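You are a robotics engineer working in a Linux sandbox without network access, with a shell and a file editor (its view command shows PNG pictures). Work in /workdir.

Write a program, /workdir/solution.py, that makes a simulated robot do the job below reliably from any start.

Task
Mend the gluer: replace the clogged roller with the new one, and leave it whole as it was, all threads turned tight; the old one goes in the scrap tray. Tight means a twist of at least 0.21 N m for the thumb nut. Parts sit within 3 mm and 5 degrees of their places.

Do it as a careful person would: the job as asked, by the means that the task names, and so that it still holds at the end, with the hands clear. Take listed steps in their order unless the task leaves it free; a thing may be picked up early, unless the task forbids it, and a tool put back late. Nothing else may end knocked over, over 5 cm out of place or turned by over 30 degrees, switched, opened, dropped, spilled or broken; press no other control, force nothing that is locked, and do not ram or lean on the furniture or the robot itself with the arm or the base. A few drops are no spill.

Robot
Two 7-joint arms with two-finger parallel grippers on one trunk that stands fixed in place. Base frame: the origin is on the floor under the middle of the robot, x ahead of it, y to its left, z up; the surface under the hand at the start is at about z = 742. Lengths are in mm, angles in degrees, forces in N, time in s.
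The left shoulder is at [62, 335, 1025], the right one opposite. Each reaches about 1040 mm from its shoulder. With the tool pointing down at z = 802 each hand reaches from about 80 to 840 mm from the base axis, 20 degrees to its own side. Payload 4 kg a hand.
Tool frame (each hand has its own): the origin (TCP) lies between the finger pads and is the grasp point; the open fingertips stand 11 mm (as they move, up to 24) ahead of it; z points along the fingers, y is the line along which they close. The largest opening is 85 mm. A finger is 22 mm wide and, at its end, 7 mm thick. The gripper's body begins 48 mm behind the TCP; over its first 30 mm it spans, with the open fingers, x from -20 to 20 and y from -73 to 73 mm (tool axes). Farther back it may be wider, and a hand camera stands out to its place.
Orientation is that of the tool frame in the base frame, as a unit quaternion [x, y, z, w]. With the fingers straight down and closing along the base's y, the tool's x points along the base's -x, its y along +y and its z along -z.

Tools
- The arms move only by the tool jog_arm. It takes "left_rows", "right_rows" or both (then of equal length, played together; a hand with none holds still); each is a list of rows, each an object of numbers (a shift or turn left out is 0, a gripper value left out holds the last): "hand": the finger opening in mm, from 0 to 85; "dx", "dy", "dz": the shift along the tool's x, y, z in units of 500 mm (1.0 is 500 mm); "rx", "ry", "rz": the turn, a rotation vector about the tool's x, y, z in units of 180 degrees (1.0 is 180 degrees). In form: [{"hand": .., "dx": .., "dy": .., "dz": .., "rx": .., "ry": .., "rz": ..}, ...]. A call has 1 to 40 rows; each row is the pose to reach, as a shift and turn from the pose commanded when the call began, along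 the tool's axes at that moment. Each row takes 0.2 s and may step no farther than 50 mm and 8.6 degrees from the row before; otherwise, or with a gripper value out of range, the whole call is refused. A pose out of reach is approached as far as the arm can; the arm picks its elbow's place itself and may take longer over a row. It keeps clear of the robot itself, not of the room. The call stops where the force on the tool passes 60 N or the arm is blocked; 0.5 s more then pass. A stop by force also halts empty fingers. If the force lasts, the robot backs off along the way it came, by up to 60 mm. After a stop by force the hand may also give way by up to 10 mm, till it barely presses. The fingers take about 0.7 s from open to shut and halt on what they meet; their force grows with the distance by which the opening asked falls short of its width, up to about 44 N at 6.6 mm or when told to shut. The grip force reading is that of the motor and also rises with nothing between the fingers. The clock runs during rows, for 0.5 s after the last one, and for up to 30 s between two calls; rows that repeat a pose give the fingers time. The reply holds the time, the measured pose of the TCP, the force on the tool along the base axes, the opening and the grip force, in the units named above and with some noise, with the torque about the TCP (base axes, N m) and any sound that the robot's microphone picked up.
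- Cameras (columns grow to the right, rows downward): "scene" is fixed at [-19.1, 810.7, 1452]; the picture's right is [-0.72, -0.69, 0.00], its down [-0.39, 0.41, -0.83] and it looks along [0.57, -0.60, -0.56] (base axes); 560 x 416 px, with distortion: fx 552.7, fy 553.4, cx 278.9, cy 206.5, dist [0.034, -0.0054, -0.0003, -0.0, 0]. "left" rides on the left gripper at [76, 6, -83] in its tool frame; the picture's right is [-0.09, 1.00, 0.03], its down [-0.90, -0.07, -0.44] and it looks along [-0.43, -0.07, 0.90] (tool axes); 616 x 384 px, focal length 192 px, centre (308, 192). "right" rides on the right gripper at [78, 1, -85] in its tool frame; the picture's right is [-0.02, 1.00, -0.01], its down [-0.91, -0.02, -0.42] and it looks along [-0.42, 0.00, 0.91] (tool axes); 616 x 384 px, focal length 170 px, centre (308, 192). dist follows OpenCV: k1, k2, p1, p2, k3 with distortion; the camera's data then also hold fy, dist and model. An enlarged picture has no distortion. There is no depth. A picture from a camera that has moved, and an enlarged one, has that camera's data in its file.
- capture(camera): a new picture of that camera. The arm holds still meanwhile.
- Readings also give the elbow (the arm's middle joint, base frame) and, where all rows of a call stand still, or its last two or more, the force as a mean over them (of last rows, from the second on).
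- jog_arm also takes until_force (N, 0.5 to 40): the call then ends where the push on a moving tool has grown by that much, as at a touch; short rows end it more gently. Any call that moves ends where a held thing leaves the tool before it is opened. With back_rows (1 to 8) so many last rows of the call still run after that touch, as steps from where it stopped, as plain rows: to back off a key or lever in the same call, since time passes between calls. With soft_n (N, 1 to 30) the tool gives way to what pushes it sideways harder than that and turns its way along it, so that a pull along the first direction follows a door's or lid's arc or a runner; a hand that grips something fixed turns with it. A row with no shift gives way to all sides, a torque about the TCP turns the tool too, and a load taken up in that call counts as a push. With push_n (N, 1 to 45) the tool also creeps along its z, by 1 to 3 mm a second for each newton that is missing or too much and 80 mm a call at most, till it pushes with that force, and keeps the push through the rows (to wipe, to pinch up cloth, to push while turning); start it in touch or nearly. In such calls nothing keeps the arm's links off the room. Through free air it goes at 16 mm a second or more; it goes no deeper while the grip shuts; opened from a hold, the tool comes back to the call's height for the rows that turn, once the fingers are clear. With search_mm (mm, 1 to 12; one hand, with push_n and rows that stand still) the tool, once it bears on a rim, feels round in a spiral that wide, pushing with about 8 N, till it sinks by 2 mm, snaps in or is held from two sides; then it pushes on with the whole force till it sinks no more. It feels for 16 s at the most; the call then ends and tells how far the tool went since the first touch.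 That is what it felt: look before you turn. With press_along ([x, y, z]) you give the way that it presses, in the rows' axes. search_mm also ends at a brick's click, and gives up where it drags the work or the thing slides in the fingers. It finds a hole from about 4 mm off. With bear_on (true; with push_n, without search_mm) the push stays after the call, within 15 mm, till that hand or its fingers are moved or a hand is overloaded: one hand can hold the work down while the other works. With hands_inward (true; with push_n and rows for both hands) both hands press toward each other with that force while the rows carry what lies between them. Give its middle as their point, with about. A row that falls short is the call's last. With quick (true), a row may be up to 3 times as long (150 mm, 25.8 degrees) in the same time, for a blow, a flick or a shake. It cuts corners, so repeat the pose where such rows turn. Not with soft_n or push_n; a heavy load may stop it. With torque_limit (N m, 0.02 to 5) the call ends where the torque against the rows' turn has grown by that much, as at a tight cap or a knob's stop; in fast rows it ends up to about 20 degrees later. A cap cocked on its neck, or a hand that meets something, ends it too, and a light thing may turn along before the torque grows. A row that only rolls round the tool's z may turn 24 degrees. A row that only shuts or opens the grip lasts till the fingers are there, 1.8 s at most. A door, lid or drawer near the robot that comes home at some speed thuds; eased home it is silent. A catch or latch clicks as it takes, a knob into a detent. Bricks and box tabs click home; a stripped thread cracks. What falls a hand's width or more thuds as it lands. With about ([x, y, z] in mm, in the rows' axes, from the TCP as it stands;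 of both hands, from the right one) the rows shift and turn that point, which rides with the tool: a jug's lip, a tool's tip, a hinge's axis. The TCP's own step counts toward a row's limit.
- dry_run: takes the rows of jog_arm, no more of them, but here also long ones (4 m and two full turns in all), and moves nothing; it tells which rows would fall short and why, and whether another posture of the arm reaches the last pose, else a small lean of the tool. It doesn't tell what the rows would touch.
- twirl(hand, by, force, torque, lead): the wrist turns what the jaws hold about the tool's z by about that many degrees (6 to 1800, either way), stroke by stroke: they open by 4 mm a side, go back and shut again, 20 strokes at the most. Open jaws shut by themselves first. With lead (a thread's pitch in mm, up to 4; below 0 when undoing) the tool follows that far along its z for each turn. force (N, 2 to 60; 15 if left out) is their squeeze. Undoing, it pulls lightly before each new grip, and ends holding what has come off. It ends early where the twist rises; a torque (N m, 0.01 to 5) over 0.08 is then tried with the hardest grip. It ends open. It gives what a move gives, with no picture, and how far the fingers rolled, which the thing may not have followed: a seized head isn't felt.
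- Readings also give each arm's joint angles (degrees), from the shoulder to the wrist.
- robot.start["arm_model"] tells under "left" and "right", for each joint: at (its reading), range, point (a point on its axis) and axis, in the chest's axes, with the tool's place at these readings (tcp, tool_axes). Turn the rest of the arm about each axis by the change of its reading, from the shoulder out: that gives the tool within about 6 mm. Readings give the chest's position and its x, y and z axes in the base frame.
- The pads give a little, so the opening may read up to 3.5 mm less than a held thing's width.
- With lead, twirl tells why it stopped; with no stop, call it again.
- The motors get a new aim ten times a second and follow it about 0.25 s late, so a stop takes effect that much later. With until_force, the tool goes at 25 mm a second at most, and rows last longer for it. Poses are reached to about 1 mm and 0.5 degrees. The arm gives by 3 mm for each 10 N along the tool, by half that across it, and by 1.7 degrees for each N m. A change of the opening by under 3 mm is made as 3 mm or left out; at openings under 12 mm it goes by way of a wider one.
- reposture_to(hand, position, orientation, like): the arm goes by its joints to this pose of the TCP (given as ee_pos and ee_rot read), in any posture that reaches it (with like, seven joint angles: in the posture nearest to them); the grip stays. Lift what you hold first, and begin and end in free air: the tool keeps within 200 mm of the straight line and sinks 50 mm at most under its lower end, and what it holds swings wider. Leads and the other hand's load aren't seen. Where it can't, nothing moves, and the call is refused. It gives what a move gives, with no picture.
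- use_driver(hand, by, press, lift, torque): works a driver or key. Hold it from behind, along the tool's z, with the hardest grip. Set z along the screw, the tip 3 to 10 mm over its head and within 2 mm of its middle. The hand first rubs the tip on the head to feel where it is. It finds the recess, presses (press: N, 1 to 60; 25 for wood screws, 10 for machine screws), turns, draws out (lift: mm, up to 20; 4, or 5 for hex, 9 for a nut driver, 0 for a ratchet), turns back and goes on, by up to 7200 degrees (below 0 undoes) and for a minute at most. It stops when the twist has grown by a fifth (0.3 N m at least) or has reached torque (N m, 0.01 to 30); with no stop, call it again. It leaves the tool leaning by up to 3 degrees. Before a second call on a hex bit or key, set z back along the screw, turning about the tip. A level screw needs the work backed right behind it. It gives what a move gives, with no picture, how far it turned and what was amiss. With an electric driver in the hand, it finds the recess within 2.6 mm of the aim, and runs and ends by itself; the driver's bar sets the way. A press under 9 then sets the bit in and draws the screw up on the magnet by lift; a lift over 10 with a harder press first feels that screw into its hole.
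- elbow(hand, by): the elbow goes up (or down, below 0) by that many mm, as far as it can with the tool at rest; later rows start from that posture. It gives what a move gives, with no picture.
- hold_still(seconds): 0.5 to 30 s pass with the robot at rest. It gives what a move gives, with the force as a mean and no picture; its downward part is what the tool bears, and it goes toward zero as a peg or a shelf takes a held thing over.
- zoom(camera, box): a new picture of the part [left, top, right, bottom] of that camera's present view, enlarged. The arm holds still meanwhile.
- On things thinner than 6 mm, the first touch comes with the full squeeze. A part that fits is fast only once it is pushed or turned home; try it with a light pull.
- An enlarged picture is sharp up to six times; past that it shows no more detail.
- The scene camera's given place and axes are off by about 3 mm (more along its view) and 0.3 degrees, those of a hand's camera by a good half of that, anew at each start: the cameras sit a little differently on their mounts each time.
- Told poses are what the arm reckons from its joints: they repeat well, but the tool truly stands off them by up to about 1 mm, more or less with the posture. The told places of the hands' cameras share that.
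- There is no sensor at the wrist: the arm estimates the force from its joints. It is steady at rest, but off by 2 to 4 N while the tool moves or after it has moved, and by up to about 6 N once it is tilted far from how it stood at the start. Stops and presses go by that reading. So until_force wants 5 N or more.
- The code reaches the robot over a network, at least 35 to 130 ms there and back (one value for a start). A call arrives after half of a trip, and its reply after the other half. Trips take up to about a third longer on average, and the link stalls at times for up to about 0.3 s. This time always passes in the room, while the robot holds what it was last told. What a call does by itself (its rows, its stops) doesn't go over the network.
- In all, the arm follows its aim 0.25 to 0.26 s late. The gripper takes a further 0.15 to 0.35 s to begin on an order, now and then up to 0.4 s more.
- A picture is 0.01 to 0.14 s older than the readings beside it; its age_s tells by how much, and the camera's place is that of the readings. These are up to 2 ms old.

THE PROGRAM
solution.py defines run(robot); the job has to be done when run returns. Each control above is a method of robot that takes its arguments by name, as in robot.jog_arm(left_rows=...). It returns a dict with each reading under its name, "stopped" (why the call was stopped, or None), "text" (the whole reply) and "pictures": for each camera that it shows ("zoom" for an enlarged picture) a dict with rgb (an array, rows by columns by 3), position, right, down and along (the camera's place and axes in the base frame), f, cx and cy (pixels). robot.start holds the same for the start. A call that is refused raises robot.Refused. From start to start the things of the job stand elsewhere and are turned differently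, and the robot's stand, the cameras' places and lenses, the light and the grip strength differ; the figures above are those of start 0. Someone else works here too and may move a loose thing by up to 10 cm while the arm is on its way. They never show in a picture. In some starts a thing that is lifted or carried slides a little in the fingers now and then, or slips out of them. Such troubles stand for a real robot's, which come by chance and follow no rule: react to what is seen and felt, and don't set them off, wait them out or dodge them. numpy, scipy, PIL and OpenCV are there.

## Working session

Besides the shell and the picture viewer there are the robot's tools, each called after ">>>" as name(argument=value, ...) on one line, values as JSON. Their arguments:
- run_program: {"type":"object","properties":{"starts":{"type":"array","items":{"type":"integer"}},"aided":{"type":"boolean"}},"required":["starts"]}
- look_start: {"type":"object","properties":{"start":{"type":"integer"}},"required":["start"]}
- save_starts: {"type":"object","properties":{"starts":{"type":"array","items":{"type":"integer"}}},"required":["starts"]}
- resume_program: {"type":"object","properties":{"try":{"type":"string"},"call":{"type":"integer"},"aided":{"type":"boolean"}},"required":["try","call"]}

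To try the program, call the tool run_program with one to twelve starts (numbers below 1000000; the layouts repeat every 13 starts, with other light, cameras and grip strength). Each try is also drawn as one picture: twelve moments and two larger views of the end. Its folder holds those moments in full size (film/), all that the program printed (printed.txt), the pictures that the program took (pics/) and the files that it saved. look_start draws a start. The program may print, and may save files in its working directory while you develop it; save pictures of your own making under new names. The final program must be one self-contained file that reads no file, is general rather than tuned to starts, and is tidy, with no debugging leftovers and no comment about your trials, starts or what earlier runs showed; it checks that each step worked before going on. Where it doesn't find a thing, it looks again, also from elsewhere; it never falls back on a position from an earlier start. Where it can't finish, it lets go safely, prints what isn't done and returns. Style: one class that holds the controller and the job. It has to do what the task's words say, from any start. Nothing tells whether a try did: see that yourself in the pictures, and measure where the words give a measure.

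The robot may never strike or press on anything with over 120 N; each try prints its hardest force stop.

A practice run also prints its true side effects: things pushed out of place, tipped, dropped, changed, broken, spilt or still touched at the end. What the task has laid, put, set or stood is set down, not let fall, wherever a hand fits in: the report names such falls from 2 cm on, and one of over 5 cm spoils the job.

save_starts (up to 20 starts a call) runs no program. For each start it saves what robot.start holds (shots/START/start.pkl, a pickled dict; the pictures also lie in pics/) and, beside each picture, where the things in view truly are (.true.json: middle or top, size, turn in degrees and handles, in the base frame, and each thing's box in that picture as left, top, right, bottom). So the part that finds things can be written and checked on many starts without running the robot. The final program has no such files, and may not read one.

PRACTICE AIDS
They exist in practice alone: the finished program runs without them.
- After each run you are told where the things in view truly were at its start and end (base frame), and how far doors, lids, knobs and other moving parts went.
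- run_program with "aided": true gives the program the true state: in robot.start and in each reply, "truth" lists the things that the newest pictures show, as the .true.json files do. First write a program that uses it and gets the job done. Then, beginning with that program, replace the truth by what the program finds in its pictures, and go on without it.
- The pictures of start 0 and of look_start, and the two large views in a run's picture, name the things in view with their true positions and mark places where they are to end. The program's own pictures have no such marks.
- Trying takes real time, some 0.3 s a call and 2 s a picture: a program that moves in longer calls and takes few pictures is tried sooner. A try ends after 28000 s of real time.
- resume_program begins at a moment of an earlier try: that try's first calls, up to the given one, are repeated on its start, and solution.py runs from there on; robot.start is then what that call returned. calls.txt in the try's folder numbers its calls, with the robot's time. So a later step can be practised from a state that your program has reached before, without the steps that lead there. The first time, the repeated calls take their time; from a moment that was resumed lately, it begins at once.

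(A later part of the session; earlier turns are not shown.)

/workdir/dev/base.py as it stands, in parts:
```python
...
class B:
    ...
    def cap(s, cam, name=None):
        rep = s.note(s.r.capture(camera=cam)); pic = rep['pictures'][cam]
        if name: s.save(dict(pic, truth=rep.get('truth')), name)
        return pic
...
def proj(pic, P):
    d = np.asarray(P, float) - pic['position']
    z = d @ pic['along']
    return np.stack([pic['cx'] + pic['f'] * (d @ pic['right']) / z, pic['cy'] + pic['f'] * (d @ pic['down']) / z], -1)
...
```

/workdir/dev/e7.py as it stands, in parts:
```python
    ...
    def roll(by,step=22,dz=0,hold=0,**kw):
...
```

```bash
cd /workdir; mkdir -p src; cat > src/10_geometry.py <<'EOF'
"""Mends the bench gluer: takes it apart, swaps the clogged roller for the new one and builds it up again.

Things are found by fitting solid models to the edges and colours in the pictures. Lengths are in mm, angles in
degrees, and a pose is a 4 x 4 matrix in the base frame.
"""
from itertools import product
from types import SimpleNamespace as Record

import cv2
import numpy as np
from scipy import ndimage
from scipy.spatial import ConvexHull
from scipy.spatial.transform import Rotation


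# ---------------------------------------------------------------------------------------------------------- poses

def shift(x=0.0, y=0.0, z=0.0):
    pose = np.eye(4)
    pose[:3, 3] = x, y, z
    return pose


def turn(x=0.0, y=0.0, z=0.0):
    """The pose that turns by this rotation vector."""
    pose = np.eye(4)
    pose[:3, :3] = cv2.Rodrigues(np.radians([x, y, z]))[0]
    return pose


def turn_about(point, vector):
    return shift(*point) @ turn(*vector) @ shift(*-np.asarray(point))


def rotation_of(pose):
    return Rotation.from_matrix(pose[:3, :3]).as_rotvec(degrees=True)


def inverse(pose):
    return np.linalg.inv(pose)


def apply(pose, points):
    return np.asarray(points, float) @ pose[:3, :3].T + pose[:3, 3]


def unit(vectors):
    return vectors / np.maximum(np.linalg.norm(vectors, axis=-1, keepdims=True), 1e-12)


def length(vector):
    return float(np.linalg.norm(vector))


def wrap(angle, period=360.0):
    return (angle + period / 2) % period - period / 2


def heading(vector):
    return float(np.degrees(np.arctan2(vector[1], vector[0])))


def swing(start, end):
    """The shortest rotation vector that takes one direction into another."""
    axis = np.cross(start, end)
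    return unit(axis) * np.degrees(np.arctan2(length(axis), np.dot(start, end)))


EOF
cat > src/20_solids.py <<'EOF'
# --------------------------------------------------------------------------------------------------- solid models

COLOURS = GREEN, BLUE, ORANGE, RED, BLACK, GREY, PLAIN = range(7)


def loft(lower, upper, colour, fillet=0.0):
    """The convex solid between two polygons with equally many corners."""
    lower, upper = np.asarray(lower, float), np.asarray(upper, float)
    count = len(lower)
    after = np.roll(np.arange(count), -1)
    faces = [np.array([lower[i], lower[j], upper[j], upper[i]]) for i, j in enumerate(after)] + [lower, upper]
    corners = np.vstack([lower, upper])
    normals = unit(np.array([np.cross(face, np.roll(face, -1, axis=0)).sum(0) for face in faces]))
    middles = np.array([face.mean(0) for face in faces])
    normals *= np.sign(((middles - corners.mean(0)) * normals).sum(1))[:, None]
    edges = []
    for i, j in enumerate(after):
        edges += [(lower[i], lower[j], i, count), (upper[i], upper[j], i, count + 1), (lower[j], upper[j], i, j)]
    return Record(faces=faces, normals=normals, offsets=(normals * middles).sum(1), edges=edges, corners=corners,
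                  colour=colour, fillet=fillet)


def ring(axis, level, polygon):
    return np.insert(np.asarray(polygon, float), axis, level, axis=1)


def prism(axis, span, polygon, colour, fillet=0.0):
    return loft(ring(axis, span[0], polygon), ring(axis, span[1], polygon), colour, fillet)


def box(x, y, z, colour, fillet=0.0):
    return prism(2, z, [(x[0], y[0]), (x[1], y[0]), (x[1], y[1]), (x[0], y[1])], colour, fillet)


def circle(radius, sides):
    angles = np.arange(sides) * 2 * np.pi / sides
    return radius * np.column_stack([np.cos(angles), np.sin(angles)])


def turned(axis, span, radii, colour, centre=(0.0, 0.0), sides=32):
    """A cylinder (one radius) or a cone (two)."""
    ends = [ring(axis, level, circle(radius, sides) + centre) for level, radius in zip(span, np.resize(radii, 2))]
    return loft(*ends, colour)


def inside(solids, points):
    within = np.zeros(len(points), bool)
    for solid in solids:
        within |= (points @ solid.normals.T < solid.offsets).all(1)
    return within


def edge_samples(solids, spacing):
    """Rows of point, tangent, the two faces' normals and fillet along all edges that are not flush or buried."""
    rows = []
    for solid in solids:
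        for start, end, first, second in solid.edges:
            count = max(1, round(length(end - start) / spacing))
            rest = np.r_[unit(end - start), solid.normals[first], solid.normals[second], solid.fillet]
            points = start + np.outer((np.arange(count) + 0.5) / count, end - start)
            rows.append(np.hstack([points, np.tile(rest, (count, 1))]))
    rows = np.vstack(rows)
    point, first, second = rows[:, :3], rows[:, 6:9], rows[:, 9:12]
    cosine = (first * second).sum(1, keepdims=True)
    flush = np.zeros(len(rows), bool)
    for one, other in ((first, second), (second, first)):
        beyond = point + 0.2 * unit(other - cosine * one)
        flush |= inside(solids, beyond - 0.03 * one) & ~inside(solids, beyond + 0.03 * one)
    return rows[~flush]


def face_samples(solids, spacing):
    """Rows of point, normal and colour, spread over the faces that have a telling colour."""
    random = np.random.default_rng(0)
    rows = [np.empty((0, 7))]
    for solid in solids:
        for face, normal in zip(solid.faces if solid.colour != PLAIN else [], solid.normals):
            area = length(np.cross(face, np.roll(face, -1, axis=0)).sum(0)) / 2
            count = int(area / spacing ** 2 + random.random())
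            a, b = random.uniform(0.08, 0.92, (2, count, 1))
            p, q, r, s = face[np.arange(4) * len(face) // 4]
            points = (1 - b) * ((1 - a) * p + a * q) + b * ((1 - a) * s + a * r)
            rows.append(np.hstack([points, np.tile(np.r_[normal, solid.colour], (count, 1))]))
    return np.vstack(rows)


def make_shape(solids, spacing, scale=1.0):
    solids = [loft(solid.faces[-2] * scale, solid.faces[-1] * scale, solid.colour, solid.fillet) for solid in solids]
    return Record(solids=solids, edges=edge_samples(solids, spacing), faces=face_samples(solids, 3 * spacing),
                  corners=np.vstack([solid.corners for solid in solids]))


def hidden(bodies, eye, points):
    """Which points are hidden from the eye by any of the bodies, each a pair of shape and pose."""
    covered = np.zeros(len(points), bool)
    for shape, pose in bodies:
        back = inverse(pose)
        origin = apply(back, eye)
        rays = (apply(back, points) - origin).astype(np.float32)
        for solid in shape.solids:
            slope = rays @ solid.normals.T.astype(np.float32)
            slope[slope == 0] = 1e-9
            crossing = (solid.offsets - 0.15 - solid.normals @ origin).astype(np.float32) / slope
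            covered |= np.where(slope < 0, crossing, 0).max(1, initial=0) < np.where(slope > 0, crossing, 1).min(
                1, initial=1)
    return covered


EOF
cat > src/40_vision.py <<'EOF'
# ------------------------------------------------------------------------------------------ fitting to the edges

def make_view(picture, offset=np.eye(4), screens=()):
    """A picture with its camera, moved by the offset; screens are the bodies that are known to stand in the way."""
    camera = np.eye(4)
    camera[:3] = np.column_stack([picture[key] for key in ("right", "down", "along", "position")])
    camera[:3, :3] = Rotation.from_matrix(camera[:3, :3]).as_matrix()
    camera = offset @ camera
    rgb = np.ascontiguousarray(picture["rgb"])
    return Record(rgb=rgb, smooth=cv2.GaussianBlur(rgb.astype(np.float32), (0, 0), 1.0), eye=camera[:3, 3],
                  axes=camera[:3, :3], f=picture["f"], centre=np.array([picture["cx"], picture["cy"]]) - 0.5,
                  size=np.array(rgb.shape[1::-1]), screens=list(screens), cues=None)


def project(view, points):
    """Pixels and depths of points."""
    local = (np.asarray(points) - view.eye) @ view.axes
    depth = np.maximum(local[..., 2], 1.0)
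    return view.centre + view.f * local[..., :2] / depth[..., None], depth


def on_level(view, pixels, level):
    """Where the rays through these pixels meet the horizontal plane at that height."""
    rays = np.insert((np.asarray(pixels, float) - view.centre) / view.f, 2, 1.0, axis=-1) @ view.axes.T
    return view.eye + rays * ((level - view.eye[2]) / np.minimum(rays[..., 2:], -1e-3))


def in_sight(view, points, bodies=()):
    pixels, _ = project(view, points)
    seen = ((pixels > 3) & (pixels < view.size - 4)).all(1)
    seen[seen] = ~hidden([*bodies, *view.screens], view.eye, points[seen])
    return seen


def outline(shape, pose, view, others=()):
    """Points and tangents of the silhouettes and creases that the view shows of a shape."""
    point, tangent, first, second, fillet = np.split(shape.edges, [3, 6, 9, 12], axis=1)
    sight = unit(apply(inverse(pose), view.eye) - point)
    front = (first * sight).sum(1) > 0, (second * sight).sum(1) > 0
    cosine = (first * second).sum(1, keepdims=True)
    silhouette = front[0] != front[1]
    keep = silhouette | (front[0] & (cosine[:, 0] < 0.8))
    keep[keep] = in_sight(view, apply(pose, point[keep]), [(shape, pose), *others])
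    grazing = unit(np.cross(tangent, sight))
    grazing *= np.sign((grazing * (first + second)).sum(1, keepdims=True))
    outward = np.where(silhouette[:, None], grazing, unit(first + second))
    rounded = point + fillet * (outward - (first + second) / (1 + cosine))
    return apply(pose, rounded[keep]), tangent[keep] @ pose[:3, :3].T


def across(view, points, tangents):
    """Pixels, depths and the edges' normals in the picture."""
    pixels, depth = project(view, points)
    along = unit(project(view, points + 0.1 * tangents)[0] - pixels)
    return pixels, depth, along[:, ::-1] * [-1, 1]


def sample(image, pixels):
    x, y = np.moveaxis(pixels.astype(np.float32), -1, 0)
    return cv2.remap(image, x, y, cv2.INTER_LINEAR, borderMode=cv2.BORDER_REPLICATE)


def nearby_edges(view, pixels, normals, span):
    """The strongest edges along each normal within span pixels: their offsets, and strengths between 0 and 1."""
    steps = np.arange(-span - 2, span + 3)
    line = pixels[:, None] + steps[None, :, None] * normals[:, None]
    side = (normals[:, ::-1] * [1, -1])[:, None]
    profile = np.mean([sample(view.smooth, line + k * side) for k in (-3, -1.5, 0, 1.5, 3)], axis=0)
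    change = profile[:, 2:] - profile[:, :-2]
    grey = change.mean(2)
    slope = np.sqrt(grey ** 2 + 2 * ((change - grey[..., None]) ** 2).sum(2))
    left, middle, right = slope[:, :-2], slope[:, 1:-1], slope[:, 2:]
    offsets = steps[2:-2] + 0.5 * (right - left) / np.maximum(2 * middle - left - right, 1e-6)
    contrast = np.where((middle > left) & (middle >= right), middle / (profile[:, 2:-2].mean(2) + 40), 0)
    best = np.argsort(-contrast, axis=1)[:, :4]
    contrast = np.take_along_axis(contrast, best, 1)
    return np.clip(np.take_along_axis(offsets, best, 1), -99, 99), contrast ** 2 / (contrast ** 2 + 0.06 ** 2)


def edge_evidence(shape, pose, view, others, reach):
    """For the outline's points: the direction across the edge, and how far that way the picture has edges."""
    points, tangents = outline(shape, pose, view, others)
    if len(points) < 8:
        return None
    pixels, depth, normals = across(view, points, tangents)
    grain = depth / view.f
    offsets, strength = nearby_edges(view, pixels, normals, int(np.clip(reach / np.median(grain), 4, 40)))
    slant = -((pixels - view.centre) * normals).sum(1) / view.f
    return Record(points=points, direction=np.column_stack([normals, slant]) @ view.axes.T,
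                  offsets=offsets * grain[:, None], strength=strength, grain=grain)


def robust_step(evidence, jacobian, drift, spread, reach):
    """The change of the parameters that lays the outline on the edges; drift is what they have changed so far."""
    offsets, strength, grain = (np.concatenate([getattr(part, key) for part in evidence])
                                for key in ("offsets", "strength", "grain"))
    stiffness = np.diag(1 / np.maximum(spread, 1e-4) ** 2)
    trust = min(1.0, 40 * len(evidence) / len(grain)) / (0.1 ** 2 + (0.5 * grain) ** 2)
    step = np.zeros(len(spread))
    for width in np.geomspace(reach / 2, reach / 6, 6):
        misses = offsets - (jacobian @ step)[:, None]
        votes = strength * np.exp(-0.5 * (misses / np.maximum(width, 0.8 * grain)[:, None]) ** 2)
        total = votes.sum(1)
        aim = (votes * offsets).sum(1) / np.maximum(total, 1e-12)
        weighted = jacobian.T * (trust * total / (total + 0.3))
        step = np.linalg.solve(weighted @ jacobian + stiffness, weighted @ aim - stiffness @ drift)
    misses = (offsets - (jacobian @ step)[:, None]) / np.maximum(0.5, 1.2 * grain)[:, None]
    return step, float((strength * np.exp(-0.5 * misses ** 2)).max(1).mean())


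def fit(shape, pose, views, spread, reach=4.0, others=(), frame=None):
    """Refines a pose that is good to about reach. Returns it with the share of the outline that lies on edges.

    spread tells how far the shape may shift along, and turn about, the axes of the frame (its own, if none).
    """
    frame = pose if frame is None else frame
    drift, support = np.zeros(6), 0.0
    for span in [*np.geomspace(max(reach, 1.5), 1.5, 2 + int(np.log2(max(reach, 1.5)))), 1.2]:
        evidence = [part for part in (edge_evidence(shape, pose, view, others, span) for view in views) if part]
        if not evidence:
            return pose, 0.0
        points = apply(inverse(frame), np.vstack([part.points for part in evidence]))
        direction = np.vstack([part.direction for part in evidence]) @ frame[:3, :3]
        jacobian = np.hstack([direction, np.radians(np.cross(points, direction))])
        step, support = robust_step(evidence, jacobian, drift, np.asarray(spread, float), span)
        motion = frame @ shift(*step[:3]) @ turn(*step[3:]) @ inverse(frame)
        pose, frame, drift = motion @ pose, motion @ frame, drift + step
    return pose, support


EOF
cat > dev/pmodel.py <<'EOF'
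D = dict(bx=108., by0=-83., by1=143., bz=9., wi=70.6, wo=82.4, wy=58., wz=100.5, sl=10.3, sz=37.5, ch=3., stx=76.5, sty=45.5, str_=3.5, stz=120.5, stc=0.8,
  ty=52., tt=2.4, tz=33., my=100., mz=42., mr=33., mx0=-65., mx1=45., mc=4., gx0=-100., gx1=-66., gy0=80., gy1=120., gz=70., ax0=-100., ax1=-88., ay0=-20., az0=18., az1=40.,
  rb=53., rr=20.6, rc=1.5, rs=5.3, f0=66., f1=69., fr=13., je=83., jr=9.3,
  sx0=64.5, sx1=87., sy=58.5, st=7., sc=2.5, ny=15., nx=69., barw=8.3, barx=86., bar0=14., bar1=30., px=72.,
  nr=13.3, nh=19., nb=4., nbr=9.5, nhole=3.9,
  pa=-10.2, pb=-7., pc=7., pd=10.2, pe=31.2, pw=9.4, ph=12.3, fw=14., fh0=-7., fh1=7., tw=6.5, th=12.3, tb=7., pb2=-7., pc2=7.,
  fx=11., ft=6.5, tip=24.2, fl=37.5, fin=0.0)
def frame_solids(d):
    d=Record(**d)
    S=[box((-d.bx,d.bx),(d.by0,d.by1),(0,d.bz),GREEN,1.5),
       turned(0,(d.mx0+d.mc,d.mx1-d.mc),d.mr,BLUE,(d.my,d.mz)),
       turned(0,(d.mx1-d.mc,d.mx1),(d.mr,d.mr-d.mc),BLUE,(d.my,d.mz)),
       box((d.gx0,d.gx1),(d.gy0,d.gy1),(d.bz,d.gz),ORANGE,3),
       box((d.ax0,d.ax1),(d.ay0,d.gy0),(d.az0,d.az1),ORANGE,3)]
    for s in (1,-1):
        x=(s*d.wi,s*d.wo)
        S.append(box(x,(-d.wy,d.wy),(d.bz,d.sz),GREEN,0.7))
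        for t in (1,-1):
            S.append(prism(0,x,[(t*d.sl,d.sz),(t*d.wy,d.sz),(t*d.wy,d.wz),(t*(d.sl+d.ch),d.wz),(t*d.sl,d.wz-d.ch)],GREEN,0.7))
        c=(s*d.stx,s*d.sty)
        S.append(turned(2,(d.wz,d.stz-d.stc),d.str_,GREY,c,16))
        S.append(turned(2,(d.stz-d.stc,d.stz),(d.str_,d.str_-d.stc),GREY,c,16))
        S.append(box((-d.wi,d.wi),(s*d.ty,s*(d.ty+d.tt)),(d.bz,d.tz),PLAIN))
    return S
def roller_solids(d,col=GREY):
    d=Record(**d)
    S=[turned(0,(-d.rb+d.rc,d.rb-d.rc),d.rr,col,sides=48)]
    for s in (1,-1):
        S+=[turned(0,(s*(d.rb-d.rc),s*d.rb),(d.rr,d.rr-d.rc),col,sides=48),turned(0,(s*d.rb,s*d.f0),d.rs,GREY,sides=20),turned(0,(s*d.f0,s*d.f1),d.fr,GREY),turned(0,(s*d.f1,s*d.je),d.jr,GREY)]
    return S
def bridge_solids(d):
    d=Record(**d)
    S=[box((-d.barx,d.barx),(-d.barw,d.barw),(d.bar0,d.bar1),GREY,1.5)]
    for s in (1,-1):
        S.append(box((s*d.px,s*d.barx),(-d.barw,d.barw),(d.st,d.bar0),GREY,0.7))
        S.append(box((s*d.nx,s*d.sx1),(-d.ny,d.ny),(0,d.st),GREY))
        for t in (1,-1):
            S.append(prism(2,(0,d.st),np.array([(d.sx0,d.ny),(d.sx1,d.ny),(d.sx1,d.sy-d.sc),(d.sx1-d.sc,d.sy),(d.sx0+d.sc,d.sy),(d.sx0,d.sy-d.sc)])*[s,t],GREY))
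    return S
def nut_solids(d):
    d=Record(**d)
    return [turned(2,(0,d.nb),d.nbr,BLACK,sides=24),turned(2,(d.nb,d.nh),d.nr,BLACK,sides=50),turned(2,(d.nh,d.nh+0.05),d.nhole,BLACK,sides=32)]
def spacer_solids(d):
    d=Record(**d)
    return [box((d.pa,d.pb2),(-d.fw,d.fw),(d.fh0,d.fh1),GREY,0.3),box((d.pb,d.pc),(-d.pw,d.pw),(-d.ph,d.ph),GREY,0.5),box((d.pc2,d.pd),(-d.fw,d.fw),(d.fh0,d.fh1),GREY,0.3),box((d.tb,d.pe),(-d.tw,d.tw),(-d.th,d.th),GREY,1.2)]
def fingertip(w,t=24.2): return t-57.15+np.sqrt(57.15**2-(w/2-5.3)**2)
def pad_solids(d,w):
    d=Record(**d); z=fingertip(w,d.tip)
    return [box((-d.fx,d.fx),(s*(w/2+d.fin),s*(w/2+d.ft)),(z-d.fl,z),BLACK) for s in (1,-1)]
def hand_solids(w):
    z=fingertip(w); S=[box((-38,38),(-50,50),(-150,-50),PLAIN)]
    for s in (1,-1):
        S.append(prism(0,(-12.5,12.5),np.array([(w/2-0.7,z+1.5),(w/2+9,z+1.5),(w/2+17,z-10),(w/2+17,z-40),(w/2-0.7,z-40)])*[s,1],PLAIN))
        S.append(prism(0,(-21,21),np.array([(w/2-0.7,z-37),(w/2+22,z-33),(w/2+42,-55),(2,-62),(2,-52)])*[s,1],PLAIN))
    return S
EOF
cat > dev/cal.py <<'EOF'
import pickle,sys,json,os
for f in ('src/10_geometry.py','src/20_solids.py','src/40_vision.py','dev/pmodel.py'): exec(open(f).read())
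np.set_printoptions(precision=2,suppress=True,linewidth=200)
s0=pickle.load(open('shots/0/start.pkl','rb'))
def campose(v):
    C=np.eye(4); C[:3,:3]=v.axes; C[:3,3]=v.eye; return C
T0=np.eye(4); T0[:3,:3]=Rotation.from_quat(s0['left_ee_rot']).as_matrix(); T0[:3,3]=s0['left_ee_pos']
mount=inverse(T0)@campose(make_view(s0['pictures']['left']))
def load(name,w):
    r,n=name.split('/')
    v=make_view(pickle.load(open(f'runs/{r}_start0/{n}.pkl','rb'))); v.tool=campose(v)@inverse(mount); v.w=w; v.name=name
    v.screens=[(Record(solids=hand_solids(w)),v.tool)]
    return v
def draw(v,bodies,sc=1.5):
    im=cv2.resize(v.rgb[:,:,::-1],None,fx=sc,fy=sc,interpolation=cv2.INTER_CUBIC)
    for i,(sh,p) in enumerate(bodies):
        P,_=outline(sh,p,v,bodies[:i]+bodies[i+1:])
        for u in project(v,P)[0]:
            u=((u+0.5)*sc-0.5); cv2.circle(im,tuple(np.round(u*16).astype(int)),14,[(0,255,255),(255,0,255),(0,0,255),(255,255,0)][i%4],-1,cv2.LINE_AA,4)
    cv2.putText(im,getattr(v,'name',''),(4,14),0,0.5,(0,255,255),1)
    return im
def sheet(ims,cols,out):
    while len(ims)%cols: ims.append(ims[0]*0)
    cv2.imwrite(out,np.vstack([np.hstack(ims[i:i+cols]) for i in range(0,len(ims),cols)]))
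if __name__=='__main__':
    G=shift(450.7,154.7,742.3)@turn(z=-89.8)
    F=make_shape(frame_solids(D),2.5)
    vs=[load('006/'+n,85.3) for n in ('e0','e1','e2','e3','e5','e6')]
    ims=[]
    for v in vs:
        g,s=fit(F,G,[v],[2,2,2,.1,.1,.3],4); print(g[:3,3],s)
        ims.append(draw(v,[(F,g)]))
    sheet(ims,2,'v/a.png')
EOF
time python3 dev/cal.py
```

```text
[449.71 154.17 741.51] 0.39329167984174535
[450.58 155.04 741.47] 0.4261257480033991
[452.07 153.71 741.4 ] 0.4675227405623903
[452.15 153.3  741.41] 0.46746713595382616
[450.62 156.69 740.71] 0.472119829170768
[453.42 156.02 740.21] 0.4066094936782823
real	0m1.041s
user	0m1.073s
sys	0m0.078s
```

View /workdir/v/a.png

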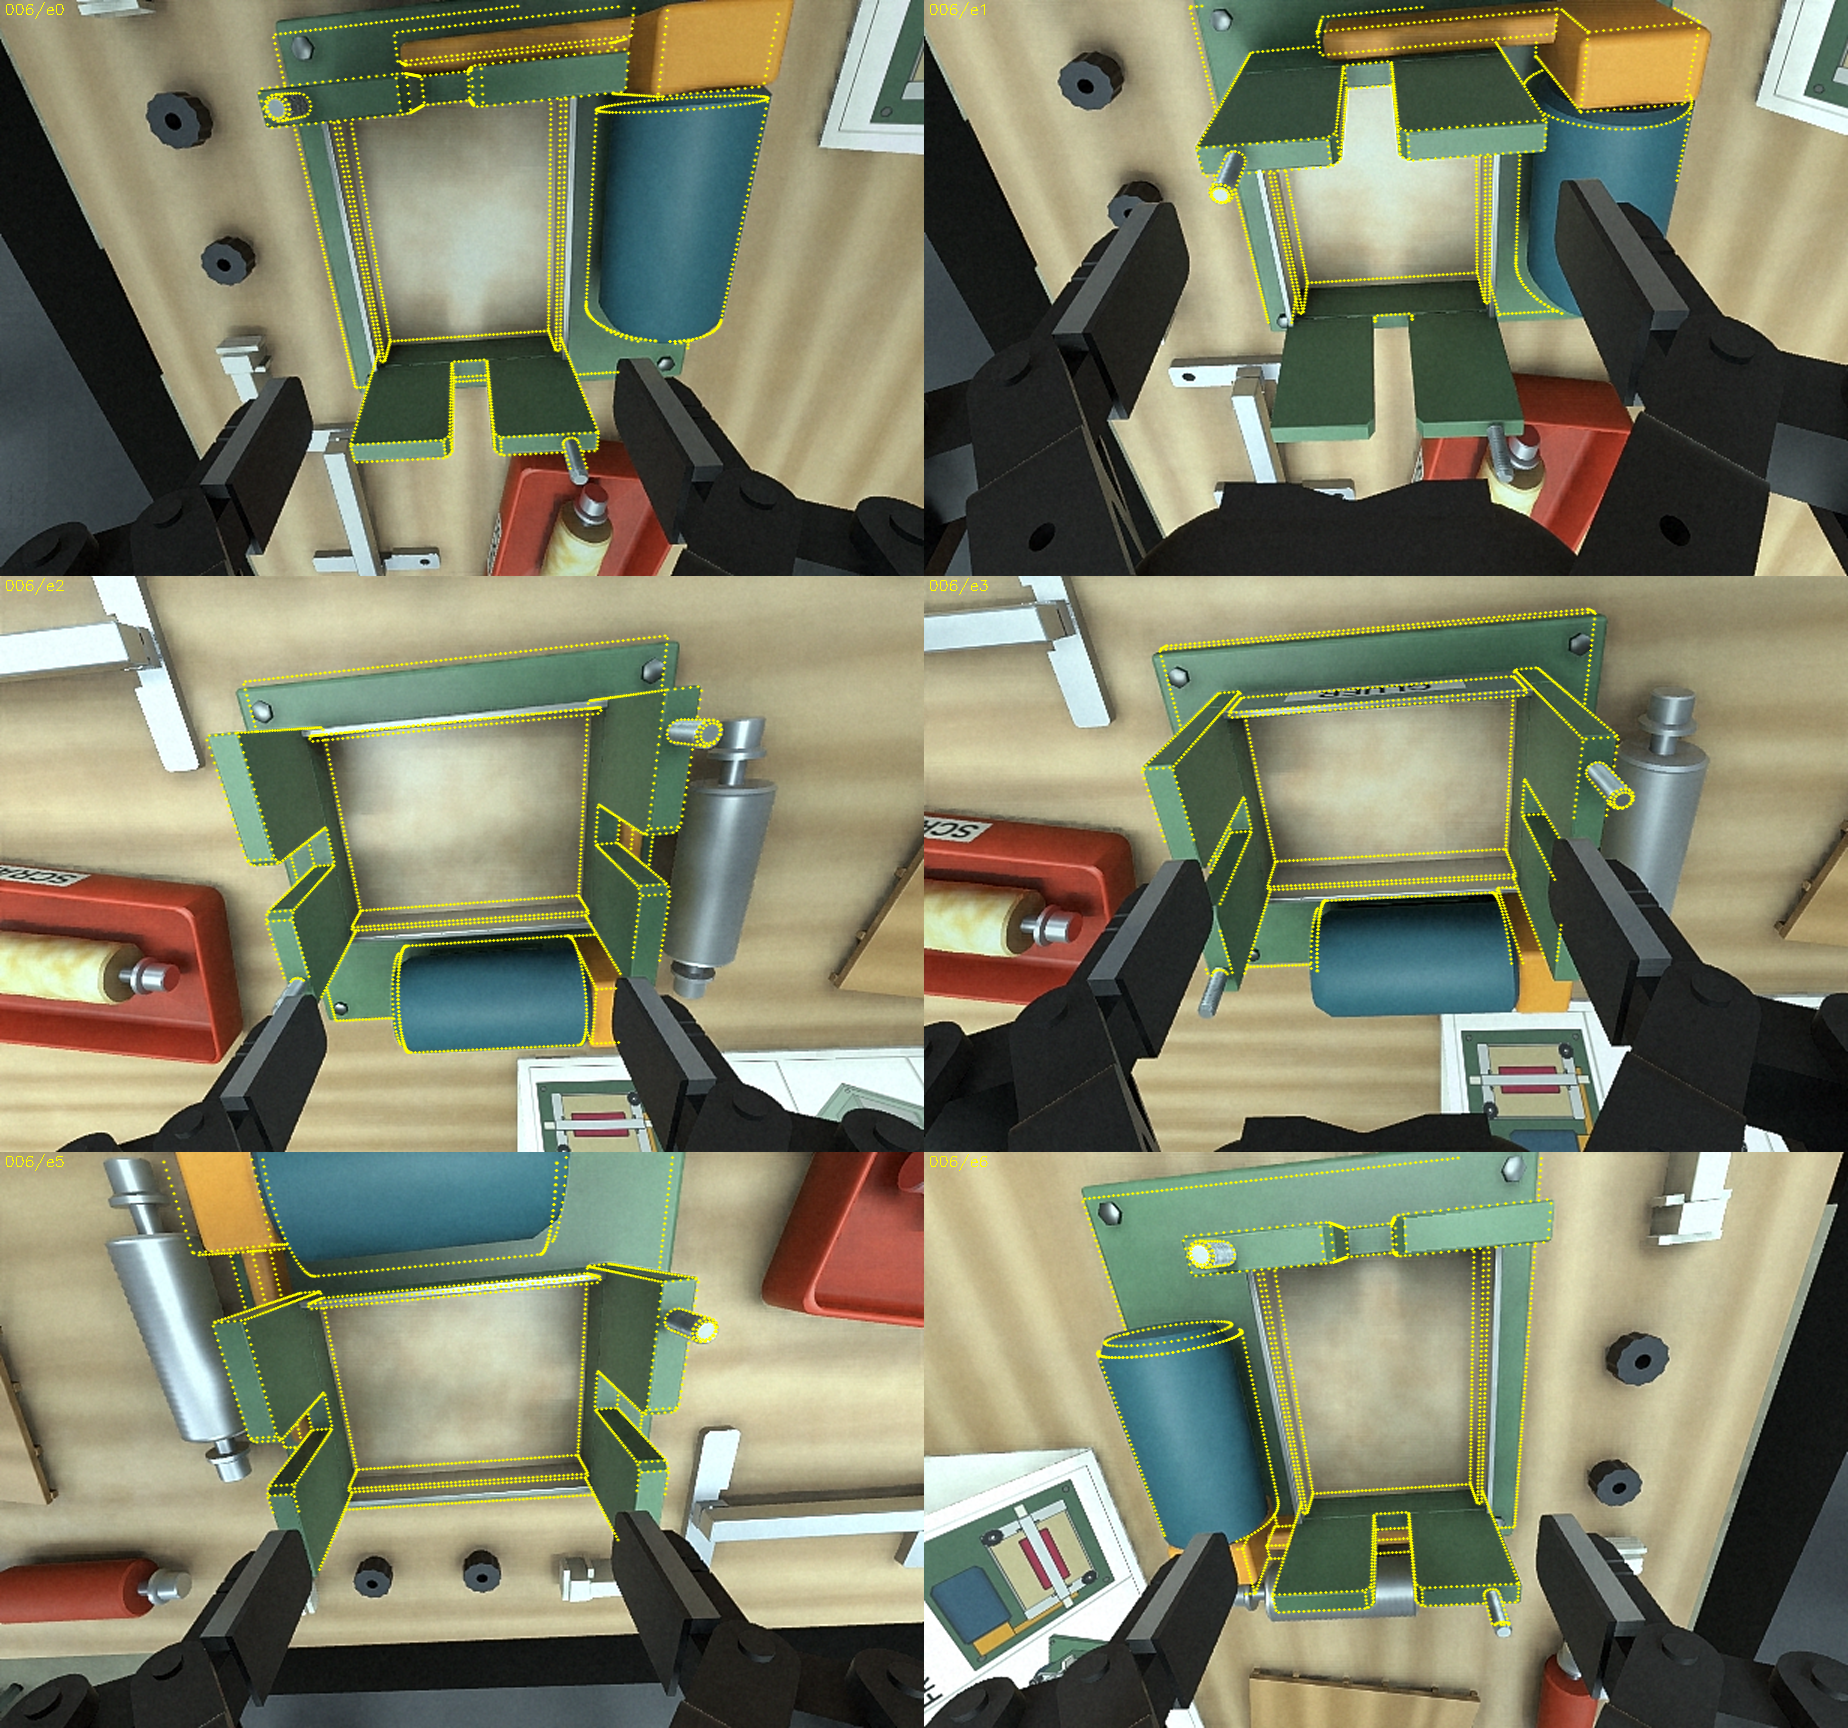

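```bash
cd /workdir; python3 - <<'EOF'
s=open('dev/pmodel.py').read()
s=s.replace("S=[box((-38,38),(-50,50),(-150,-50),PLAIN)]","S=[box((-38,38),(-50,50),(-150,-72),PLAIN),box((-21,21),(-30,30),(-80,-50),PLAIN)]")
s=s.replace("bx=108., by0=-83., by1=143.","bx=112., by0=-80., by1=143.").replace("ty=52., tt=2.4, tz=33., my=100., mz=42., mr=33.","ty=53., tt=2.4, tz=42., my=103., mz=42., mr=30.").replace("gy1=120.","gy1=123.")
open('dev/pmodel.py','w').write(s)
EOF
cat > dev/bundle.py <<'EOF'
exec(open('dev/cal.py').read().split("if __name__")[0])
if os.path.exists('dev/dims.json'): D.update(json.load(open('dev/dims.json')))
from scipy.spatial import cKDTree
import copy
def bundle(bodies,obs,keys,reaches,mnt,free_mount=False,sp=2.0,vs=(0.3,0.05),dsig=3.):
    """bodies: name->[builder(d), pose, spread]; obs: list of (view, group, [names])"""
    names=list(bodies); groups=sorted({o[1] for o in obs}); gx={g:np.zeros(6) for g in groups}
    nk=len(keys); N=nk+6*len(names)+6+6*len(groups)
    spread=np.r_[[dsig]*nk,np.concatenate([bodies[n][2] for n in names]),[3,3,3,.3,.3,.3] if free_mount else [0]*6,np.tile([vs[0]]*3+[vs[1]]*3,len(groups))]
    drift=np.zeros(N); base={id(o[0]):o[0].tool@mount for o in obs}
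    for reach in reaches:
        sh={};dE={};cache={}
        for n in names:
            f=bodies[n][0]
            if f not in cache:
                s=make_shape(f(D),sp); d=np.zeros((len(s.edges),3,nk))
                for k,key in enumerate(keys):
                    for eps in (1e-3,-1e-3):
                        so=f({**D,key:D[key]+eps})
                        if np.allclose(np.vstack([x.corners for x in so]),s.corners,atol=1e-9,rtol=0): break
                        e=edge_samples(so,sp)
                        if e.shape==s.edges.shape and abs(e[:,:3]-s.edges[:,:3]).max()<0.01: d[:,:,k]=(e[:,:3]-s.edges[:,:3])/eps; break
                cache[f]=(s,d,cKDTree(s.edges[:,:3]))
            sh[n]=cache[f]
        ev=[];J=[]
        for v,g,ns in obs:
            C0=base[id(v)]; A=v.tool.copy(); A[:3,3]=C0[:3,3]; m=mnt+gx[g]
            C=A@shift(*m[:3])@turn(*m[3:])@inverse(A)@C0; v.eye=C[:3,3]; v.axes=C[:3,:3]
            for n in ns:
                P=bodies[n][1]
                e=edge_evidence(sh[n][0],P,v,[(sh[o][0],bodies[o][1]) for o in ns if o!=n],reach)
                if not e: continue
                lp=apply(inverse(P),e.points); ld=e.direction@P[:3,:3]; idx=sh[n][2].query(lp)[1]
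                j=np.zeros((len(lp),N)); j[:,:nk]=np.einsum('ni,nik->nk',ld,sh[n][1][idx])
                i=nk+6*names.index(n); j[:,i:i+6]=np.hstack([ld,np.radians(np.cross(lp,ld))])
                cp=apply(inverse(A),e.points); cd=e.direction@A[:3,:3]; jc=-np.hstack([cd,np.radians(np.cross(cp,cd))])
                i=nk+6*len(names); j[:,i:i+6]=jc
                if g!='fixed': i+=6+6*groups.index(g); j[:,i:i+6]=jc
                ev.append(e);J.append(j)
        st,sup=robust_step(ev,np.vstack(J),drift,spread,reach); drift+=st; drift[:nk]=0
        for k,key in enumerate(keys): D[key]+=st[k]
        for i,n in enumerate(names):
            s=st[nk+6*i:][:6]; bodies[n][1]=bodies[n][1]@shift(*s[:3])@turn(*s[3:])
        i=nk+6*len(names); mnt+=st[i:i+6]
        for k,g in enumerate(groups): gx[g]+=st[i+6+6*k:][:6]
    print('support',round(sup,3),{k:round(float(D[k]),2) for k in keys}); print('mount',mnt)
    for n in names: print(n,bodies[n][1][:3,3],Rotation.from_matrix(bodies[n][1][:3,:3]).as_euler('ZYX',degrees=True))
    print('groups rms',np.sqrt(np.mean(np.array(list(gx.values()))**2,0)))
    return [draw(v,[(sh[n][0],bodies[n][1]) for n in ns],1.0) for v,g,ns in obs]
def store(): json.dump({k:float(v) for k,v in D.items()},open('dev/dims.json','w'))
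EOF
cat > dev/c1.py <<'EOF'
exec(open('dev/bundle.py').read())
G=shift(450.7,154.7,742.3)@turn(z=-89.8)
obs=[(load(f'006/e{i}{s}',85.3),f'e{i}',['G']) for i in range(7) for s in ('','a','b')]
B={'G':[frame_solids,G,[2,2,0,.0,.0,.5]]}
mnt=np.zeros(6)
keys='bx by0 by1 bz wi wo wy wz sl sz ch stx sty str_ stz stc ty tz my mz mr mx0 mx1 gx0 gx1 gy0 gy1 gz ax0 ax1 ay0 az0 az1'.split()
keys.remove('wz')
ims=bundle(B,obs,keys,[6,6,5,4,4,3,3,2,2,1.5,1.2,1.2],mnt,True)
store()
sheet([ims[i] for i in (0,1,2,3,4,6,12,15,18)],3,'v/a.png')
EOF
time python3 dev/c1.py
```

```text
support 0.726 {'bx': 111.86, 'by0': -78.56, 'by1': 138.58, 'bz': 14.58, 'wi': 70.72, 'wo': 81.94, 'wy': 58.34, 'sl': 9.85, 'sz': 38.11, 'ch': 2.97, 'stx': 76.37, 'sty': 45.15, 'str_': 3.71, 'stz': 119.93, 'stc': -0.07, 'ty': 54.23, 'tz': 44.29, 'my': 103.7, 'mz': 43.72, 'mr': 29.95, 'mx0': -66.39, 'mx1': 46.68, 'gx0': -96.19, 'gx1': -66.11, 'gy0': 80.16, 'gy1': 128.5, 'gz': 63.97, 'ax0': -96.36, 'ax1': -82.49, 'ay0': -18.69, 'az0': 3.53, 'az1': 34.34}
mount [ 1.56  1.91 -0.74  0.16 -0.23 -0.17]
G [451.1  155.04 742.3 ] [-89.84   0.    -0.  ]
groups rms [0.1  0.08 0.12 0.03 0.03 0.02]
real	0m16.414s
user	0m30.522s
sys	0m0.323s
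```

View /workdir/v/a.png

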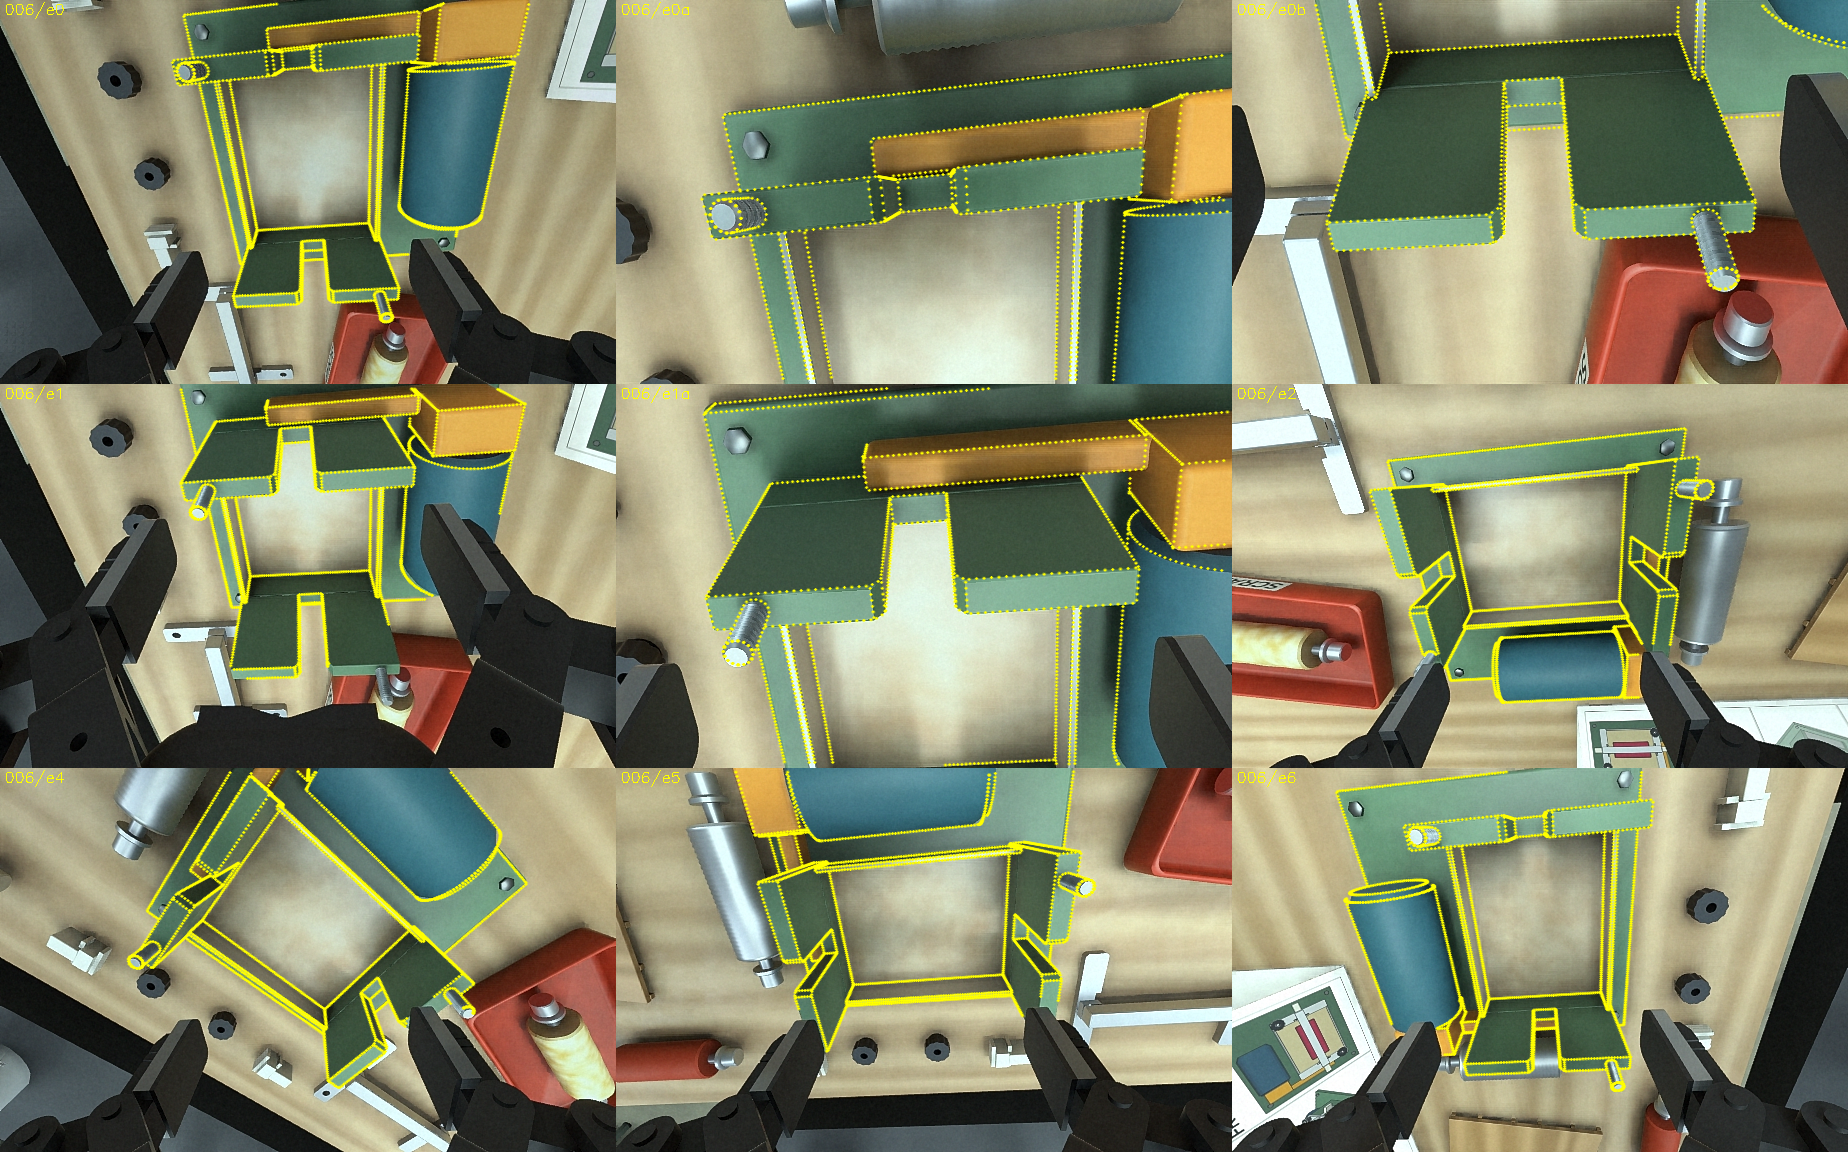

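```bash
cd /workdir; python3 - <<'EOF'
s=open('dev/pmodel.py').read()
s=s.replace("    for s in (1,-1):\n        x=(s*d.wi,s*d.wo)","    S.append(box((-d.wi,d.wi),(-d.ty,d.ty),(d.bz,d.glue),PLAIN))\n    for s in (1,-1):\n        x=(s*d.wi,s*d.wo)").replace("D = dict(","D = dict(glue=16., hole=4.3, ")
s=s.replace("(d.az0,d.az1)","(d.bz,d.az1)")
s=s.replace("        for t in (1,-1):\n            S.append(prism(2,(0,d.st)","        S.append(turned(2,(d.st-1,d.st+0.05),d.hole,PLAIN,(s*d.stx,s*d.sty),24))\n        for t in (1,-1):\n            S.append(prism(2,(0,d.st)")
s=s.replace("turned(2,(d.nh,d.nh+0.05)","turned(2,(d.nh-1,d.nh+0.05)")
open('dev/pmodel.py','w').write(s)
EOF
cat > dev/c2.py <<'EOF'
exec(open('dev/bundle.py').read())
D.update(bz=10,stc=0.9,stz=120.8)
G=shift(451.1,155.0,742.3)@turn(z=-89.84)
obs=[(load(f'006/e{i}{s}',85.3),f'e{i}',['G']) for i in range(7) for s in ('','a','b')]
B={'G':[frame_solids,G,[2,2,0,.0,.0,.5]]}
mnt=np.array([1.56,1.91,-0.74,0.16,-0.23,-0.17])
keys='glue bx by0 by1 bz wi wo wy sl sz ch stx sty str_ stz ty tt tz my mz mr mc mx0 mx1 gx0 gx1 gy0 gy1 gz ax0 ax1 ay0 az1'.split()
ims=bundle(B,obs,keys,[3,2,2,1.5,1.2,1.2],mnt,True)
G=B['G'][1]
free=[2,2,2,1,1,1]; flat=[3,3,1,0,0,2]; rol=[2,2,2,0,1,1]
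B={'G':[frame_solids,G,[0]*6],
 'br':[bridge_solids,G@shift(z=100.5),[1,1,0,0,0,.3]],'brt':[bridge_solids,shift(350,-80,742.3)@turn(z=-90),[3,3,.3,0,0,2]],
 'pr':[roller_solids,G@shift(z=90.6),rol],'cr':[roller_solids,G@shift(z=47.2),rol],'prt':[roller_solids,shift(319,450,763)@turn(z=-90),rol],
 'crt':[roller_solids,shift(522,-133,767)@turn(z=-101),rol],
 's1':[spacer_solids,G@turn(z=180)@shift(76.3,0,68.8),free],'s2':[spacer_solids,G@shift(76.3,0,68.8),free],
 's1t':[spacer_solids,shift(298,298,754.6)@turn(z=90)@shift(-10.5),[3,3,.2,0,0,2]],'s2t':[spacer_solids,shift(300,71,754.6)@turn(z=-90)@shift(-10.5),[3,3,.2,0,0,2]],
 'n1':[nut_solids,G@shift(-76.4,-45.2,109.3),[.3,.3,1,0,0,0]],'n2':[nut_solids,G@shift(76.4,45.2,107.7),[.3,.3,.3,0,0,0]],'nt':[nut_solids,shift(310,229,742.3),[2,2,.2,0,0,0]]}
al=['G','br','pr','cr','s1','s2','n1','n2']
obs=[(load(f'002/z{i}',85.3),f'z{i}',al) for i in range(6)]
obs+=[(load('003/a1',50.4),'a1',al),(load('005/stud1',45.6),'stud1',al[:6]),(load('005/nonuts',44.8),'nonuts',al[:6]),(load('005/br_t',35),'br_t',['brt']),
 (load('005/nobridge',62.4),'nb',['G','pr','cr','s1','s2','nt']),(load('005/pr_g',40.7),'prg',['G','pr','cr','s1','s2']),(load('005/pr_t',62.4),'prt',['prt']),
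 (load('005/nopr',62.4),'np',['G','cr','s1','s2','nt']),(load('005/sp1',62.4),'np',['G','cr','s1','s2']),(load('005/nut_t',45.6),'nt',['nt']),
 (load('006/s1_t',32),'s1t',['s1t']),(load('006/s1_t2',85),'s1t2',['s1t']),(load('006/s2_t',32),'s2t',['s2t']),(load('006/s2_a',32),'s2a',['G','cr','s2']),(load('006/s2_g',13),'s2g',['G','cr','s2']),
 (load('006/cr_g',41),'crg',['G','cr']),(load('006/tray',56),'tray',['crt']),(load('006/e4',85),'e4',['G','s1t','s2t','nt','brt']),(load('006/e4a',85),'e4',['G','s1t']),(load('006/e4b',85),'e4',['G','s2t','brt']),(load('006/e0b',85),'e0',['G','crt','brt']),(load('006/e2b',85),'e2',['G','crt','brt'])]
keys='rb rr rc rs f0 f1 fr je jr sx0 sx1 sy st ny nx barw barx bar0 bar1 px hole nr nh nb nbr nhole pa pb2 pc pb pc2 pd pe pw fw fh0 fh1 tw th tb'.split()
keys.remove('pb')
ims=bundle(B,obs,keys,[3,2.5,2,2,1.5,1.5,1.2,1.2,1.],mnt,False,sp=1.5,dsig=1.)
store()
pickle.dump((mnt,{k:v[1] for k,v in B.items()}),open('dev/c2.pkl','wb'))
sheet([ims[i] for i in (0,6,7,11,14,15,16,17,18,20,21,26)],3,'v/a.png')
EOF
time python3 dev/c2.py
```

```text
support 0.758 {'glue': 14.99, 'bx': 113.16, 'by0': -80.15, 'by1': 141.66, 'bz': 10.94, 'wi': 70.88, 'wo': 82.15, 'wy': 58.51, 'sl': 9.89, 'sz': 37.89, 'ch': 2.95, 'stx': 76.5, 'sty': 45.29, 'str_': 3.72, 'stz': 121.33, 'ty': 54.16, 'tt': 2.96, 'tz': 43.57, 'my': 103.91, 'mz': 43.78, 'mr': 30.01, 'mc': 6.53, 'mx0': -69.05, 'mx1': 47.26, 'gx0': -96.19, 'gx1': -66.24, 'gy0': 80.73, 'gy1': 129.26, 'gz': 63.33, 'ax0': -96.58, 'ax1': -82.76, 'ay0': -18.76, 'az1': 34.06}
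mount [ 1.66  1.94 -1.22  0.17 -0.18 -0.2 ]
G [451.09 155.01 742.3 ] [-89.81   0.    -0.  ]
groups rms [0.07 0.07 0.11 0.03 0.02 0.02]
support 0.758 {'rb': 51.93, 'rr': 19.03, 'rc': 0.01, 'rs': 5.69, 'f0': 65.11, 'f1': 67.94, 'fr': 12.7, 'je': 82.22, 'jr': 9.44, 'sx0': 66.26, 'sx1': 86.94, 'sy': 58.41, 'st': 7.75, 'ny': 16.14, 'nx': 70.95, 'barw': 7.41, 'barx': 84.46, 'bar0': 14.16, 'bar1': 31.12, 'px': 70.89, 'hole': 4.69, 'nr': 13.23, 'nh': 19.1, 'nb': 5.92, 'nbr': 10.04, 'nhole': 4.05, 'pa': -10.79, 'pb2': -6.94, 'pc': 5.86, 'pc2': 5.77, 'pd': 9.66, 'pe': 30.34, 'pw': 9.35, 'fw': 14.07, 'fh0': -6.64, 'fh1': 6.7, 'tw': 6.56, 'th': 12.39, 'tb': 5.39}
mount [ 1.66  1.94 -1.22  0.17 -0.18 -0.2 ]
G [451.09 155.01 742.3 ] [-89.81   0.     0.  ]
br [450.92 155.02 842.8 ] [-89.84   0.     0.  ]
brt [350.19 -79.48 741.98] [-89.96   0.    -0.  ]
pr [450.74 154.98 832.75] [-89.81  -0.29  -0.  ]
cr [450.86 155.08 789.73] [-89.79  -0.22  -0.  ]
prt [319.16 450.04 762.8 ] [-89.85  -0.33  -0.  ]
crt [ 522.81 -133.13  767.33] [-100.64   -0.42   -0.  ]
s1 [450.4  232.58 811.76] [90.26  0.75  0.12]
s2 [450.99  77.5  811.47] [-89.7    2.03   0.21]
s1t [298.72 288.23 754.71] [90.33 -0.    0.  ]
s2t [300.32  81.64 754.57] [-89.51   0.    -0.  ]
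n1 [405.48 231.45 851.72] [-89.81   0.    -0.  ]
n2 [496.78  78.61 850.17] [-89.81   0.    -0.  ]
nt [310.47 228.7  742.22] [ 0. -0. -0.]
groups rms [0.19 0.17 0.37 0.03 0.04 0.02]
real	0m37.840s
user	1m2.752s
sys	0m2.064s
```

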